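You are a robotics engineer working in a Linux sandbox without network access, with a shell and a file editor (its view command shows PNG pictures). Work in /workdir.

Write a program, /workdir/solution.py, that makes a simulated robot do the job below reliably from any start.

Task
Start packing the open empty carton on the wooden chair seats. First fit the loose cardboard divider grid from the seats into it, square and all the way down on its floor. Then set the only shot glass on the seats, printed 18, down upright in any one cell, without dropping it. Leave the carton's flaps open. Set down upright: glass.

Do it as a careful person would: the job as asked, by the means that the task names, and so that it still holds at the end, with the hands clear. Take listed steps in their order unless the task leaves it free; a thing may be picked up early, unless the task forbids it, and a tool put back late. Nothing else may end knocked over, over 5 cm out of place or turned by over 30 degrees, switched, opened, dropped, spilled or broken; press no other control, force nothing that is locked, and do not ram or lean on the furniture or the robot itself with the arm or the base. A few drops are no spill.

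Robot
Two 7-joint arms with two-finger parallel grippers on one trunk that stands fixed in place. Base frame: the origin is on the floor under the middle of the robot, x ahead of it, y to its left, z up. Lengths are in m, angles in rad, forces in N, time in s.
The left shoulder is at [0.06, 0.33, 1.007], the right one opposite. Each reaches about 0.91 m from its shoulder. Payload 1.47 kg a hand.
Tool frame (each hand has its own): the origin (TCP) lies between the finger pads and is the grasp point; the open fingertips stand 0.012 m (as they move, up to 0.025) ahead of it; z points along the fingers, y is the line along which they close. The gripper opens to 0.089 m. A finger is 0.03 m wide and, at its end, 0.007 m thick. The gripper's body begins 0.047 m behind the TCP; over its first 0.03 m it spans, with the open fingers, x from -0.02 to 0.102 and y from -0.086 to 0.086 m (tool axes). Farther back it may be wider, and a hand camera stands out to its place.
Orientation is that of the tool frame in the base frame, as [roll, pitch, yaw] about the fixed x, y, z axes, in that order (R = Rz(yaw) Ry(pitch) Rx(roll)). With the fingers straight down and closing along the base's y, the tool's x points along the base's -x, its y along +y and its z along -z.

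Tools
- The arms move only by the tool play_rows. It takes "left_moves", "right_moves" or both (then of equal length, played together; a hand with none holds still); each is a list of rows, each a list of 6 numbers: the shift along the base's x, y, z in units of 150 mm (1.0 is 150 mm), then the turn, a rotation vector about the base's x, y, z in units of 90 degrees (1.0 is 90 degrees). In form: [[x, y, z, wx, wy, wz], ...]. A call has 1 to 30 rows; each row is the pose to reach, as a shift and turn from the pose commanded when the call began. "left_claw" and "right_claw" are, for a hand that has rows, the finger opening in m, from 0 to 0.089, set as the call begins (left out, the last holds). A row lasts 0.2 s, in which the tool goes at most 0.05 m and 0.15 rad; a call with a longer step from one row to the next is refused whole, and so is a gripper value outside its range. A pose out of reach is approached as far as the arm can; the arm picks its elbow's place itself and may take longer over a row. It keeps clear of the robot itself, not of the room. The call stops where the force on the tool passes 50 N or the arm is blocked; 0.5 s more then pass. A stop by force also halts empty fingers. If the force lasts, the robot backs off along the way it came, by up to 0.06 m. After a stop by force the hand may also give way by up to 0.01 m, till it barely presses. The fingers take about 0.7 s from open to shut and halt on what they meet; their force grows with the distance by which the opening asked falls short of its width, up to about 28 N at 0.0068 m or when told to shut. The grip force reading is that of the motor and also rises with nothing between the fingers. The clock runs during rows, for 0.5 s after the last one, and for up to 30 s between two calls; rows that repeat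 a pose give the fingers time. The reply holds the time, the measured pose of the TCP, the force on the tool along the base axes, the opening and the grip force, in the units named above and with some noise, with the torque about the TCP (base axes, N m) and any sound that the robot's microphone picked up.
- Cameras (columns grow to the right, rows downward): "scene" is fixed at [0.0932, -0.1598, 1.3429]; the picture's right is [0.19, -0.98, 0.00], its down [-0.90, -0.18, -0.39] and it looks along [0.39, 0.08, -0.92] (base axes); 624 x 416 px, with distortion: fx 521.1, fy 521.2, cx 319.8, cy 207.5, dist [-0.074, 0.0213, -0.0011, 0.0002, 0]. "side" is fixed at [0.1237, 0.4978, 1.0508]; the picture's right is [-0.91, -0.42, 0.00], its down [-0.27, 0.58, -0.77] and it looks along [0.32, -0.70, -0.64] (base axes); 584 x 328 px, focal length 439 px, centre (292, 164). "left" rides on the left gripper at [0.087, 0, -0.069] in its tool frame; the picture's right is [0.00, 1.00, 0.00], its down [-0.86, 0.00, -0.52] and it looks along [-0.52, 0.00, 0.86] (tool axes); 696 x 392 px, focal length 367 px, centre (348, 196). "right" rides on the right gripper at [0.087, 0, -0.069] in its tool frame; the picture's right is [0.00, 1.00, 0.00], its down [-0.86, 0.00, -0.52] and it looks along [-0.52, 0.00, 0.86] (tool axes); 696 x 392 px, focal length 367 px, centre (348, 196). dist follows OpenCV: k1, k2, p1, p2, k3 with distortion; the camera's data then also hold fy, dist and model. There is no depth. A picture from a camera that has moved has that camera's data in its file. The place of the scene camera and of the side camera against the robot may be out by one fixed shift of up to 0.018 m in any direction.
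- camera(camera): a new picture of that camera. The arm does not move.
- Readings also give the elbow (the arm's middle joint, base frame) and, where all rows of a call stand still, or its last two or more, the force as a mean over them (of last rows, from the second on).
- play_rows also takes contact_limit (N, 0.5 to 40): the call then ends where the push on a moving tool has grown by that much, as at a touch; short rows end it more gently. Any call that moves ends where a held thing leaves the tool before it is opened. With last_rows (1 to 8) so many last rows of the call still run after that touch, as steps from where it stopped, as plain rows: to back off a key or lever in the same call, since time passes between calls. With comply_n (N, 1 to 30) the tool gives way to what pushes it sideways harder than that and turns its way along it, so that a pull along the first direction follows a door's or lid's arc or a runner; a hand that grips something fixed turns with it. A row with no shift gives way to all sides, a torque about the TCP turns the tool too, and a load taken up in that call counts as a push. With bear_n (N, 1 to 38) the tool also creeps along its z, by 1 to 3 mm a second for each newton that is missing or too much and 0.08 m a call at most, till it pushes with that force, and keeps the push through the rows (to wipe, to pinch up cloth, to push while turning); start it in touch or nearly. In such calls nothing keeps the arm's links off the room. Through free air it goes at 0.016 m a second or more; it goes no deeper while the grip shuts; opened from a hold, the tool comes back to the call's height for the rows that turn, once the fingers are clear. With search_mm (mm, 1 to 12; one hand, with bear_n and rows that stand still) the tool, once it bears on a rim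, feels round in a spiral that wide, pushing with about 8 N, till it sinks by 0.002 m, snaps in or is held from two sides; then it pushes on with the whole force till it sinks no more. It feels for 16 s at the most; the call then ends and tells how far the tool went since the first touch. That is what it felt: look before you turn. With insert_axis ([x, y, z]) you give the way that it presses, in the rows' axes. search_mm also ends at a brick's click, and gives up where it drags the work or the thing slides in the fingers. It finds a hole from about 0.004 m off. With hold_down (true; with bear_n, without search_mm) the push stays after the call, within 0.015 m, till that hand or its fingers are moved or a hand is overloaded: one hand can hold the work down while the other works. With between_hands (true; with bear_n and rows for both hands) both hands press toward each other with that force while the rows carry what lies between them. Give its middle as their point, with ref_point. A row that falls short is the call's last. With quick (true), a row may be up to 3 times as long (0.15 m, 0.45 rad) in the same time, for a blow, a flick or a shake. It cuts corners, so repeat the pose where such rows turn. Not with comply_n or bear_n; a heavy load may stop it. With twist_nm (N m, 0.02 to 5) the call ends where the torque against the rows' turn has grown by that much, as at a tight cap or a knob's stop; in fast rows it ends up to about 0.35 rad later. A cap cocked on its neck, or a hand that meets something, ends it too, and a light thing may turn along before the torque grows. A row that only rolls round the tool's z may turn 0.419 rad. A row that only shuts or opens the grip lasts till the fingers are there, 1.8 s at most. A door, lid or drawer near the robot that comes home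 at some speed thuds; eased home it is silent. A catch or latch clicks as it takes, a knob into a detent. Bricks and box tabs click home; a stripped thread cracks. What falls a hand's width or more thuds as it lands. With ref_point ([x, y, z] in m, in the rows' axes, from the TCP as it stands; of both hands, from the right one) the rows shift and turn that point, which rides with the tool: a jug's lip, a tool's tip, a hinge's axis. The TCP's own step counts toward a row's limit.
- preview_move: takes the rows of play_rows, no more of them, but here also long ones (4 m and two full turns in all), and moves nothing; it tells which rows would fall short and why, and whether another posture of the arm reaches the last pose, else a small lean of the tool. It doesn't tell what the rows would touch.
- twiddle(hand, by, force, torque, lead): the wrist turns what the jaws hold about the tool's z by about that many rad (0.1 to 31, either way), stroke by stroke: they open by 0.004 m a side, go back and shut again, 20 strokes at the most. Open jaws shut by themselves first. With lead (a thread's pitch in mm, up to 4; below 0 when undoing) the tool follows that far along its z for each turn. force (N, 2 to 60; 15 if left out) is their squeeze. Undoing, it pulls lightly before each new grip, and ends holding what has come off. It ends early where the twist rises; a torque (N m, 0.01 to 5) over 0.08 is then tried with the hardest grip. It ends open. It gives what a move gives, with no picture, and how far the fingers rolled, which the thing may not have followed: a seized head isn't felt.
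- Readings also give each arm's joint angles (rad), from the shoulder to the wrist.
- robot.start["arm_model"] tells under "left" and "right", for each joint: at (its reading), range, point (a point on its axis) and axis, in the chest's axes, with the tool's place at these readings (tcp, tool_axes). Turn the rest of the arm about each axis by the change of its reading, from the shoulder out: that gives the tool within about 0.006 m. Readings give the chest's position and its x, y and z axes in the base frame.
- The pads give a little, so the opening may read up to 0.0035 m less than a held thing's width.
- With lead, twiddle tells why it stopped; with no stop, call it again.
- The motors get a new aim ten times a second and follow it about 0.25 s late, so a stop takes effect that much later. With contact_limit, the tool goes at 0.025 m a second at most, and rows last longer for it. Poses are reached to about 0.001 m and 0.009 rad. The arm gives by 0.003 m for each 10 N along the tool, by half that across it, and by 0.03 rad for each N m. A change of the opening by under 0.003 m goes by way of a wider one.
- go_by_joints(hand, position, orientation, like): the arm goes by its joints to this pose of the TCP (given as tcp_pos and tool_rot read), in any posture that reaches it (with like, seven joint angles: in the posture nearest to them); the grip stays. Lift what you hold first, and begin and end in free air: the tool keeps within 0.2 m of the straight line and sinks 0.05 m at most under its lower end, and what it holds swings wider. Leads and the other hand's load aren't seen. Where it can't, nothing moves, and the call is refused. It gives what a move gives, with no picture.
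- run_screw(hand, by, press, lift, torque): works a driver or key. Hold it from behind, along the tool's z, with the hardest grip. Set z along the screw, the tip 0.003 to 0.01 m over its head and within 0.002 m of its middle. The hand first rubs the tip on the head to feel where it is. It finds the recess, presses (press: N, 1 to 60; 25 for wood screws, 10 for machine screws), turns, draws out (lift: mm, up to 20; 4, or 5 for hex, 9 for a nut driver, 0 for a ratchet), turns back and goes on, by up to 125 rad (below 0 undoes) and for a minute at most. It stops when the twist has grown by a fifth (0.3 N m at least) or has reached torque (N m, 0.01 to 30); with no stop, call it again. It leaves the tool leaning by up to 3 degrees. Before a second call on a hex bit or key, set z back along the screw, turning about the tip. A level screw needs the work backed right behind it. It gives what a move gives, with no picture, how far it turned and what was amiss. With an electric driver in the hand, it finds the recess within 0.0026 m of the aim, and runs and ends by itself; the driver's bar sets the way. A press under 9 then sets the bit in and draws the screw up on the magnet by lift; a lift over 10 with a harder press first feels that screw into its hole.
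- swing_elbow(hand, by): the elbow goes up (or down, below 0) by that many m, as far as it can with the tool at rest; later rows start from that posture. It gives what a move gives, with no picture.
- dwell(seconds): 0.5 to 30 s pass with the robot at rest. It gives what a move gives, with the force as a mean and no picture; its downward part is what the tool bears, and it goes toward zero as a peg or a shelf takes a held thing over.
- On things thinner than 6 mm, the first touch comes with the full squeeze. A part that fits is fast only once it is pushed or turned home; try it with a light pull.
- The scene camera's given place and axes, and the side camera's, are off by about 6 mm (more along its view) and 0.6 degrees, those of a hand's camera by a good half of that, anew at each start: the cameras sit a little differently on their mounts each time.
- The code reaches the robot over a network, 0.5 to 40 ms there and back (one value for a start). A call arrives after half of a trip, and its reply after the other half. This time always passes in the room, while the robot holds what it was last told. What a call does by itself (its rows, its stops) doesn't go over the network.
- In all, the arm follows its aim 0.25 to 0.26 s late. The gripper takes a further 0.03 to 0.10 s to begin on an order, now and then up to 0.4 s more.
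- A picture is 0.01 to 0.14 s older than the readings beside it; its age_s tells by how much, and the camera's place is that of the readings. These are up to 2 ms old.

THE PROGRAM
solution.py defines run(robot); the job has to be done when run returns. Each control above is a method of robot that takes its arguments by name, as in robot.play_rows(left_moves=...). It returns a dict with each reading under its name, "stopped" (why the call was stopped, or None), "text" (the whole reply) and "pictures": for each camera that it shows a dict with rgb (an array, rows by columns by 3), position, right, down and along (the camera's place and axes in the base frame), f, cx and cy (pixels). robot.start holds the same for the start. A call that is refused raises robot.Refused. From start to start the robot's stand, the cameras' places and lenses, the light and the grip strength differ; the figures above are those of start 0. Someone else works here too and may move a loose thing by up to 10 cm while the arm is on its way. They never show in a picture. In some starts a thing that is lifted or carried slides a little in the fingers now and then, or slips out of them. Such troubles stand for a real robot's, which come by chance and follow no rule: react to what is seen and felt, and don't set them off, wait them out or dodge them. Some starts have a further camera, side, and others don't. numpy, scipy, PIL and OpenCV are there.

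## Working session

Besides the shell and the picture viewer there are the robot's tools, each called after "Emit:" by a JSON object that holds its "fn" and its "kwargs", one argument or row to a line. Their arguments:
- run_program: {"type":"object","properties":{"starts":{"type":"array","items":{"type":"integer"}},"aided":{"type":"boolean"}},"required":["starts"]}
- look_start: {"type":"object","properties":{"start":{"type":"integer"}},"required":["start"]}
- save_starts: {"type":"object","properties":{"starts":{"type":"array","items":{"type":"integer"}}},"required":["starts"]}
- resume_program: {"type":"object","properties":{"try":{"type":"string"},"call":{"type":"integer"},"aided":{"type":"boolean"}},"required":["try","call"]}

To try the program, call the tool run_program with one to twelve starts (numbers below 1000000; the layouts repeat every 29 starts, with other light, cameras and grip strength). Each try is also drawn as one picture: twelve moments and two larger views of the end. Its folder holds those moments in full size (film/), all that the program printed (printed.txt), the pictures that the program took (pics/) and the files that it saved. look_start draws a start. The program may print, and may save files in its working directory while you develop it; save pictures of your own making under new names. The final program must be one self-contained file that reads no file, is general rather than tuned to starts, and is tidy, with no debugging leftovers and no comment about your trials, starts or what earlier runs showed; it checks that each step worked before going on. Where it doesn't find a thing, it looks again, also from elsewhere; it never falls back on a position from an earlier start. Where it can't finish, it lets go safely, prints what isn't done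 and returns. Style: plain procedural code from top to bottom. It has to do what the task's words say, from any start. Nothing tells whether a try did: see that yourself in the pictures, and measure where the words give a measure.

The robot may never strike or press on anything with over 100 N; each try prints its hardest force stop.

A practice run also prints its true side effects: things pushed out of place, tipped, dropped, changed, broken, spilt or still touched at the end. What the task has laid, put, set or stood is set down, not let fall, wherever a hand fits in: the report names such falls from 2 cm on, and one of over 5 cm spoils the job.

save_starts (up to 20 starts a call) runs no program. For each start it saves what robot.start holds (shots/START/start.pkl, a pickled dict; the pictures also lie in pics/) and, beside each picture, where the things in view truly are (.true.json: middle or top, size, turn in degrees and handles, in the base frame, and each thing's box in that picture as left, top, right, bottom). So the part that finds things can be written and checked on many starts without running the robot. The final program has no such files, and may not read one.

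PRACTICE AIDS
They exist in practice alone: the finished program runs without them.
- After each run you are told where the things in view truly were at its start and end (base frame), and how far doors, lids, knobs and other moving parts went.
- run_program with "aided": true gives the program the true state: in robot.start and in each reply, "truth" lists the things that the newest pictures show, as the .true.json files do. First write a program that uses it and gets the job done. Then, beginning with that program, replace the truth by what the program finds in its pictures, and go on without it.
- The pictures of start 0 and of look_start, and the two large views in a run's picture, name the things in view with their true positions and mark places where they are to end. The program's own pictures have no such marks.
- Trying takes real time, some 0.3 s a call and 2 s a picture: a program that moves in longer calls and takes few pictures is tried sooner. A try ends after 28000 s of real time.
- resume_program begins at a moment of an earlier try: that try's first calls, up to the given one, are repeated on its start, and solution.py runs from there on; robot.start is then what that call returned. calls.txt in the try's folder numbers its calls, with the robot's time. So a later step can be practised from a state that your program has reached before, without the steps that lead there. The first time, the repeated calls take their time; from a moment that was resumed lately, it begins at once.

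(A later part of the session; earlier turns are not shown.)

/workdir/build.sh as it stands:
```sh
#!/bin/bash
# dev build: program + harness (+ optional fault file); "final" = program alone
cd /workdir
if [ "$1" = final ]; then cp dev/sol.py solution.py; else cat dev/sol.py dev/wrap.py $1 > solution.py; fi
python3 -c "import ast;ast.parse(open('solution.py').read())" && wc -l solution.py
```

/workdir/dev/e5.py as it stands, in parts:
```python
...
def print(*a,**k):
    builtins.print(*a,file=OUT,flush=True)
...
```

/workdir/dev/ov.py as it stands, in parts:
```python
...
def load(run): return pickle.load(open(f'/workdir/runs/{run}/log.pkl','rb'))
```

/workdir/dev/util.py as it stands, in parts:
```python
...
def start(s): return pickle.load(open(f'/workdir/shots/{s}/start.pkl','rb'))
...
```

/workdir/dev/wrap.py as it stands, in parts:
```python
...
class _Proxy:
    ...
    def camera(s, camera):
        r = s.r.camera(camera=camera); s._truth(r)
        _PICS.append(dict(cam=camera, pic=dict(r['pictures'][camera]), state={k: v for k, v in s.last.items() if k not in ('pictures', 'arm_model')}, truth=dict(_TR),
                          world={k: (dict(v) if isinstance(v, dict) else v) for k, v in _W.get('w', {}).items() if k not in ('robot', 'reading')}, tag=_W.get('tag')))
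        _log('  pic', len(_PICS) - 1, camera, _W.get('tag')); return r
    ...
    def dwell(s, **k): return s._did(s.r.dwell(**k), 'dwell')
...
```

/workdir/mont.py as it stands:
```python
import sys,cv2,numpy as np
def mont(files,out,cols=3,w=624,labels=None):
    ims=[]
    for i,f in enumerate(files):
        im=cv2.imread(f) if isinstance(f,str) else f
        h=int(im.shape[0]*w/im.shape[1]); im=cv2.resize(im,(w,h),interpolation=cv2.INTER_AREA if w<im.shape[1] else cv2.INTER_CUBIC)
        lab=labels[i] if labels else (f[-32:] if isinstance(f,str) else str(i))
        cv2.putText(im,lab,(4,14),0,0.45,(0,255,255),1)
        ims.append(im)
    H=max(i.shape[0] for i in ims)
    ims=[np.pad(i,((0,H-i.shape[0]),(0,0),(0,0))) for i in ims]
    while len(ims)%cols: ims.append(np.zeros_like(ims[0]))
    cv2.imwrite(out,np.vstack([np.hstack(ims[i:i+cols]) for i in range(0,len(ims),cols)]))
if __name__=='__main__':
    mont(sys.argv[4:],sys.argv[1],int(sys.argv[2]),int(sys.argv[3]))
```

Emit:
{"fn": "resume_program", "kwargs": {
  "try": "027_start5103",
  "call": 42,
  "aided": false
}}

```text
start 5103: the program ran to its end; ended at 104 s after 5 calls; force stops 0; side effects: carton a divider is still touched; picture: runs/028_start5103/film.png
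truly, at the start (base frame, m): divider middle [0.5, -0.19, 0.41], turned 180.0 degrees; carton A top [0.5, 0.07, 0.385], turned 180.0 degrees; glass middle [0.42, -0.37, 0.413], turned 180.0 degrees; ring light head middle [0.602, -0.385, 0.813], turned to 0.0 degrees (shut -55.0, open 8.0); carton a narrow flap middle [0.5, 0.184, 0.463], turned to 160.0 degrees (shut 0.0, open 170.0); carton a far dust flap middle [0.618, 0.07, 0.468], turned to 112.0 degrees (shut 0.0, open 125.0); ring light middle [0.628, -0.359, 0.556], turned 180.0 degrees; right wooden chair middle [0.61, -0.289, 0.495], turned 178.0 degrees; left wooden chair middle [0.628, 0.134, 0.495], turned 178.0 degrees; ring light power button middle [0.584, -0.372, 0.406], slid to -0.0 (shut 0.0, open 0.002); carton a near dust flap middle [0.382, 0.07, 0.468], turned to 112.0 degrees (shut 0.0, open 125.0); carton a wide flap middle [0.5, -0.061, 0.469], turned to 160.4 degrees (shut 0.0, open 170.0); carton middle [0.5, 0.07, 0.416], turned 180.0 degrees; smallest bag pack middle [0.683, 0.275, 0.438]; short bag pack middle [0.67, 0.27, 0.422], turned -94.0 degrees; medium bag pack middle [0.66, 0.267, 0.406], turned -88.0 degrees
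truly, at the end (base frame, m): divider middle [0.499, -0.189, 0.417], turned 180.0 degrees; carton A top [0.5, 0.07, 0.385], turned 180.0 degrees; glass middle [0.42, -0.37, 0.413], turned 180.0 degrees; carton a wide flap middle [0.5, -0.061, 0.469], turned to 160.4 degrees (shut 0.0, open 170.0); right wooden chair middle [0.61, -0.289, 0.495], turned 178.0 degrees; ring light middle [0.628, -0.359, 0.556], turned 180.0 degrees; carton middle [0.5, 0.07, 0.416], turned 180.0 degrees; carton a near dust flap middle [0.382, 0.07, 0.468], turned to 112.0 degrees (shut 0.0, open 125.0); carton a far dust flap middle [0.618, 0.07, 0.468], turned to 112.0 degrees (shut 0.0, open 125.0); left wooden chair middle [0.628, 0.134, 0.495], turned 178.0 degrees; carton a narrow flap middle [0.5, 0.184, 0.463], turned to 160.0 degrees (shut 0.0, open 170.0); ring light head middle [0.602, -0.385, 0.813], turned to 0.1 degrees (shut -55.0, open 8.0)
truly, parts that move: ring light head turns from -55 (shut) to 8 (open) degrees: 0 at the start, 0 to 0.1 on the way, 0.1 at the end; carton a narrow flap turns from 0 (shut) to 170 (open) degrees: 160 at the start, 160 to 160 on the way, 160 at the end; carton a far dust flap turns from 0 (shut) to 125 (open) degrees: 112 at the start, 112 to 112 on the way, 112 at the end; ring light power button slides from 0 (shut) to 2 (open) mm: -0 at the start, -0 to -0 on the way, -0 at the end; carton a near dust flap turns from 0 (shut) to 125 (open) degrees: 112 at the start, 112 to 112 on the way, 112 at the end; carton a wide flap turns from 0 (shut) to 170 (open) degrees: 160.4 at the start, 160.4 to 160.4 on the way, 160.4 at the end; second cabinet door turns from 0 (shut) to 92 (open) degrees: 89.8 at the start, 89.8 to 89.8 on the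 way, 89.8 at the end
after grip 97.5 [0.5004, -0.1902, 0.4438] F [0.7, -0.4, 0.6] M [0.04, 0.05, -0.01] w 0.002 None
dwell 98.6 [0.5004, -0.1902, 0.4438] F [-0.3, 0.0, 1.5] M [0.14, 0.02, -0.04] w 0.002 None
up 2 mm 99.9 [0.5001, -0.1899, 0.445] F [0.4, 0.4, 0.5] M [0.0, 0.02, -0.04] w 0.002 None
up 2 mm 101.2 [0.5004, -0.1891, 0.4474] F [-0.1, 0.5, -1.0] M [0.04, -0.03, -0.02] w 0.002 None
up 2 mm 102.5 [0.5001, -0.1892, 0.4497] F [0.0, 0.2, -0.5] M [0.02, 0.01, 0.0] w 0.002 None
up 2 mm 103.9 [0.4991, -0.1896, 0.4507] F [0.6, -0.2, -1.1] M [-0.03, 0.01, 0.04] w 0.002 None
```

```bash
cd /workdir; ./build.sh final; cmp solution.py dev/final_026.py && cmp solution.py runs/027_start5103/solution.py && echo restored
```

```text
955 solution.py
restored
```

```bash
cd /workdir; cat > solution.py <<'EOF'
def run(robot):
    print(robot.start["text"][:900])
    r = robot.dwell(seconds=0.5)
    print(r["right_tcp_pos"], r["right_force"], r["right_width"])
    robot.camera(camera="right")
EOF
```

```text
(no output)
```

Emit:
{"fn": "resume_program", "kwargs": {
  "try": "027_start5103",
  "call": 43,
  "aided": false
}}

```text
start 5103: the program ran to its end; ended at 100 s after 2 calls; force stops 0; side effects: carton a divider is still touched; picture: runs/029_start5103/film.png
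truly, at the start (base frame, m): divider middle [0.5, -0.19, 0.41], turned 180.0 degrees; carton A top [0.5, 0.07, 0.385], turned 180.0 degrees; glass middle [0.42, -0.37, 0.413], turned 180.0 degrees; ring light head middle [0.602, -0.385, 0.813], turned to 0.0 degrees (shut -55.0, open 8.0); carton a narrow flap middle [0.5, 0.184, 0.463], turned to 160.0 degrees (shut 0.0, open 170.0); carton a far dust flap middle [0.618, 0.07, 0.468], turned to 112.0 degrees (shut 0.0, open 125.0); ring light middle [0.628, -0.359, 0.556], turned 180.0 degrees; right wooden chair middle [0.61, -0.289, 0.495], turned 178.0 degrees; left wooden chair middle [0.628, 0.134, 0.495], turned 178.0 degrees; ring light power button middle [0.584, -0.372, 0.406], slid to -0.0 (shut 0.0, open 0.002); carton a near dust flap middle [0.382, 0.07, 0.468], turned to 112.0 degrees (shut 0.0, open 125.0); carton a wide flap middle [0.5, -0.061, 0.469], turned to 160.4 degrees (shut 0.0, open 170.0); carton middle [0.5, 0.07, 0.416], turned 180.0 degrees; smallest bag pack middle [0.683, 0.275, 0.438]; short bag pack middle [0.67, 0.27, 0.422], turned -94.0 degrees; medium bag pack middle [0.66, 0.267, 0.406], turned -88.0 degrees
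truly, at the end (base frame, m): divider middle [0.501, -0.189, 0.417], turned 180.0 degrees; carton A top [0.5, 0.07, 0.385], turned 180.0 degrees; glass middle [0.42, -0.37, 0.413], turned 180.0 degrees; carton a wide flap middle [0.5, -0.061, 0.469], turned to 160.4 degrees (shut 0.0, open 170.0); right wooden chair middle [0.61, -0.289, 0.495], turned 178.0 degrees; ring light middle [0.628, -0.359, 0.556], turned 180.0 degrees; carton middle [0.5, 0.07, 0.416], turned 180.0 degrees; carton a far dust flap middle [0.618, 0.07, 0.468], turned to 112.0 degrees (shut 0.0, open 125.0); carton a near dust flap middle [0.382, 0.07, 0.468], turned to 112.0 degrees (shut 0.0, open 125.0); left wooden chair middle [0.628, 0.134, 0.495], turned 178.0 degrees; carton a narrow flap middle [0.5, 0.184, 0.463], turned to 160.0 degrees (shut 0.0, open 170.0); glass middle [0.595, 0.6, 0.781], turned -85.0 degrees; ring light head middle [0.602, -0.385, 0.813], turned to 0.0 degrees (shut -55.0, open 8.0)
truly, parts that move: ring light head turns from -55 (shut) to 8 (open) degrees: 0 at the start, 0 to 0 on the way, 0 at the end; carton a narrow flap turns from 0 (shut) to 170 (open) degrees: 160 at the start, 160 to 160 on the way, 160 at the end; carton a far dust flap turns from 0 (shut) to 125 (open) degrees: 112 at the start, 112 to 112 on the way, 112 at the end; ring light power button slides from 0 (shut) to 2 (open) mm: -0 at the start, -0 to -0 on the way, -0 at the end; carton a near dust flap turns from 0 (shut) to 125 (open) degrees: 112 at the start, 112 to 112 on the way, 112 at the end; carton a wide flap turns from 0 (shut) to 170 (open) degrees: 160.4 at the start, 160.4 to 160.4 on the way, 160.4 at the end
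time: 98.9
left_tcp_pos: [0.3797, 0.2988, 0.8824]
left_tool_rot: [3.141, 0.0, -3.141]
left_force: [0.8, -0.2, -0.7]
left_moment: [-0.01, -0.01, -0.01]
left_width: 0.0887
left_grip_force: 0.0
left_joint angles: [0.065, -0.391, 0.033, 2.684, 0.016, 0.846, -3.058]
left_elbow: [-0.0013, 0.333, 1.2981]
right_tcp_pos: [0.5008, -0.1896, 0.4506]
right_tool_rot: [3.14, -0.004, 1.566]
right_force: [-0.1, 0.4, -0.8]
right_moment: [0.02, -0.02, 0.01]
right_width: 0.0019
right_grip_force: 24.3
right_joint angles: [0.319, 1.293, 0.0, 1.812, 0.075, 0.033, -1.321]
right_elbow: [0.3407, -0.2352, 1.0391]
right joints allow a turn about the tool's z of: [5.236, -2.618]
chest position: [0.0, 0.0, 1.0071]
chest axes: [[1.0, 0.0, 0.0], [0.0, 1.0, 0.0], [0.0, 0.0, 1.0]]
[0.5008, -0.1896, 0.4505] [0.7, 0.4, -0.3] 0.0019
```

```bash
cd /workdir; ./build.sh final; cmp solution.py dev/final_026.py && cmp solution.py runs/027_start5103/solution.py && echo restored
```

```text
955 solution.py
restored
```

```bash
cd /workdir; cat > dev/moved.py <<'EOF'
import sys; sys.path += ['/workdir']
import glob, json, numpy as np, cv2
from mont import mont
ims, labels = [], []
for s, (a, b) in {5101: (0, 1), 5102: (0, 1), 5107: (0, 1), 5110: (0, 1), 5106: (1, 2), 5111: (1, 2)}.items():
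    lefts = [p for p in sorted(glob.glob(f'runs/027_start{s}/pics/*.png')) if '000_' not in p]
    home = []
    for i, p in enumerate(lefts):
        if 'left' in p and 'right' in lefts[i - 1]:
            pos = json.load(open(lefts[i - 1][:-4] + '.json'))['position']
            if pos[2] > 0.74: home.append(lefts[i - 1])
    ims += [home[a], home[b]]; labels += [f'{s} before', f'{s} after']
mont(ims, 'v/moved.png', 4, 400, labels)
EOF
python3 dev/moved.py; cmp solution.py runs/026_start4001/solution.py && cmp solution.py runs/027_start5112/solution.py && echo "identical to the tested file"; grep -nE "open\(|pickle|truth|import " solution.py
```

```text
identical to the tested file
8:import cv2
9:import numpy as np
10:from scipy.spatial.distance import cdist
11:from scipy.spatial.transform import Rotation
```

View /workdir/v/moved.png

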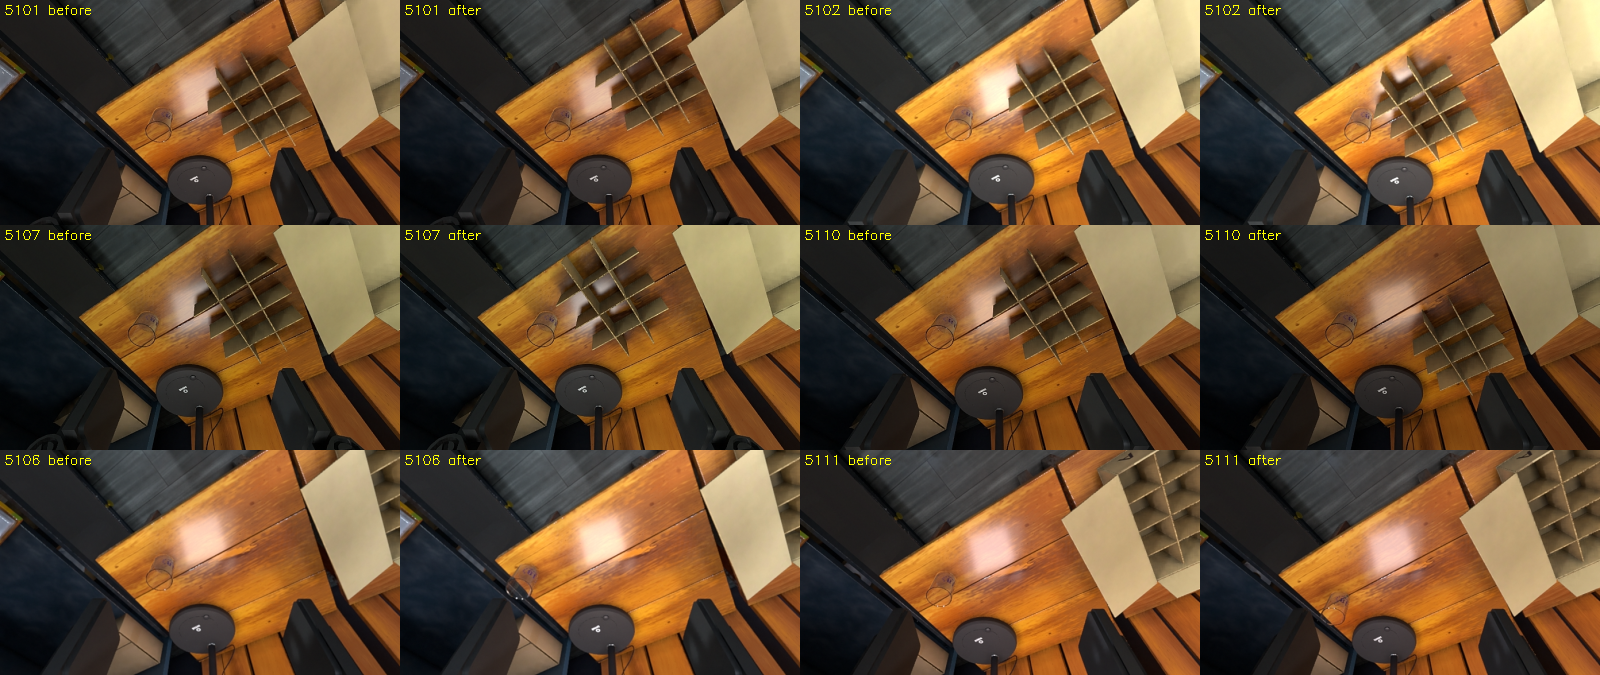

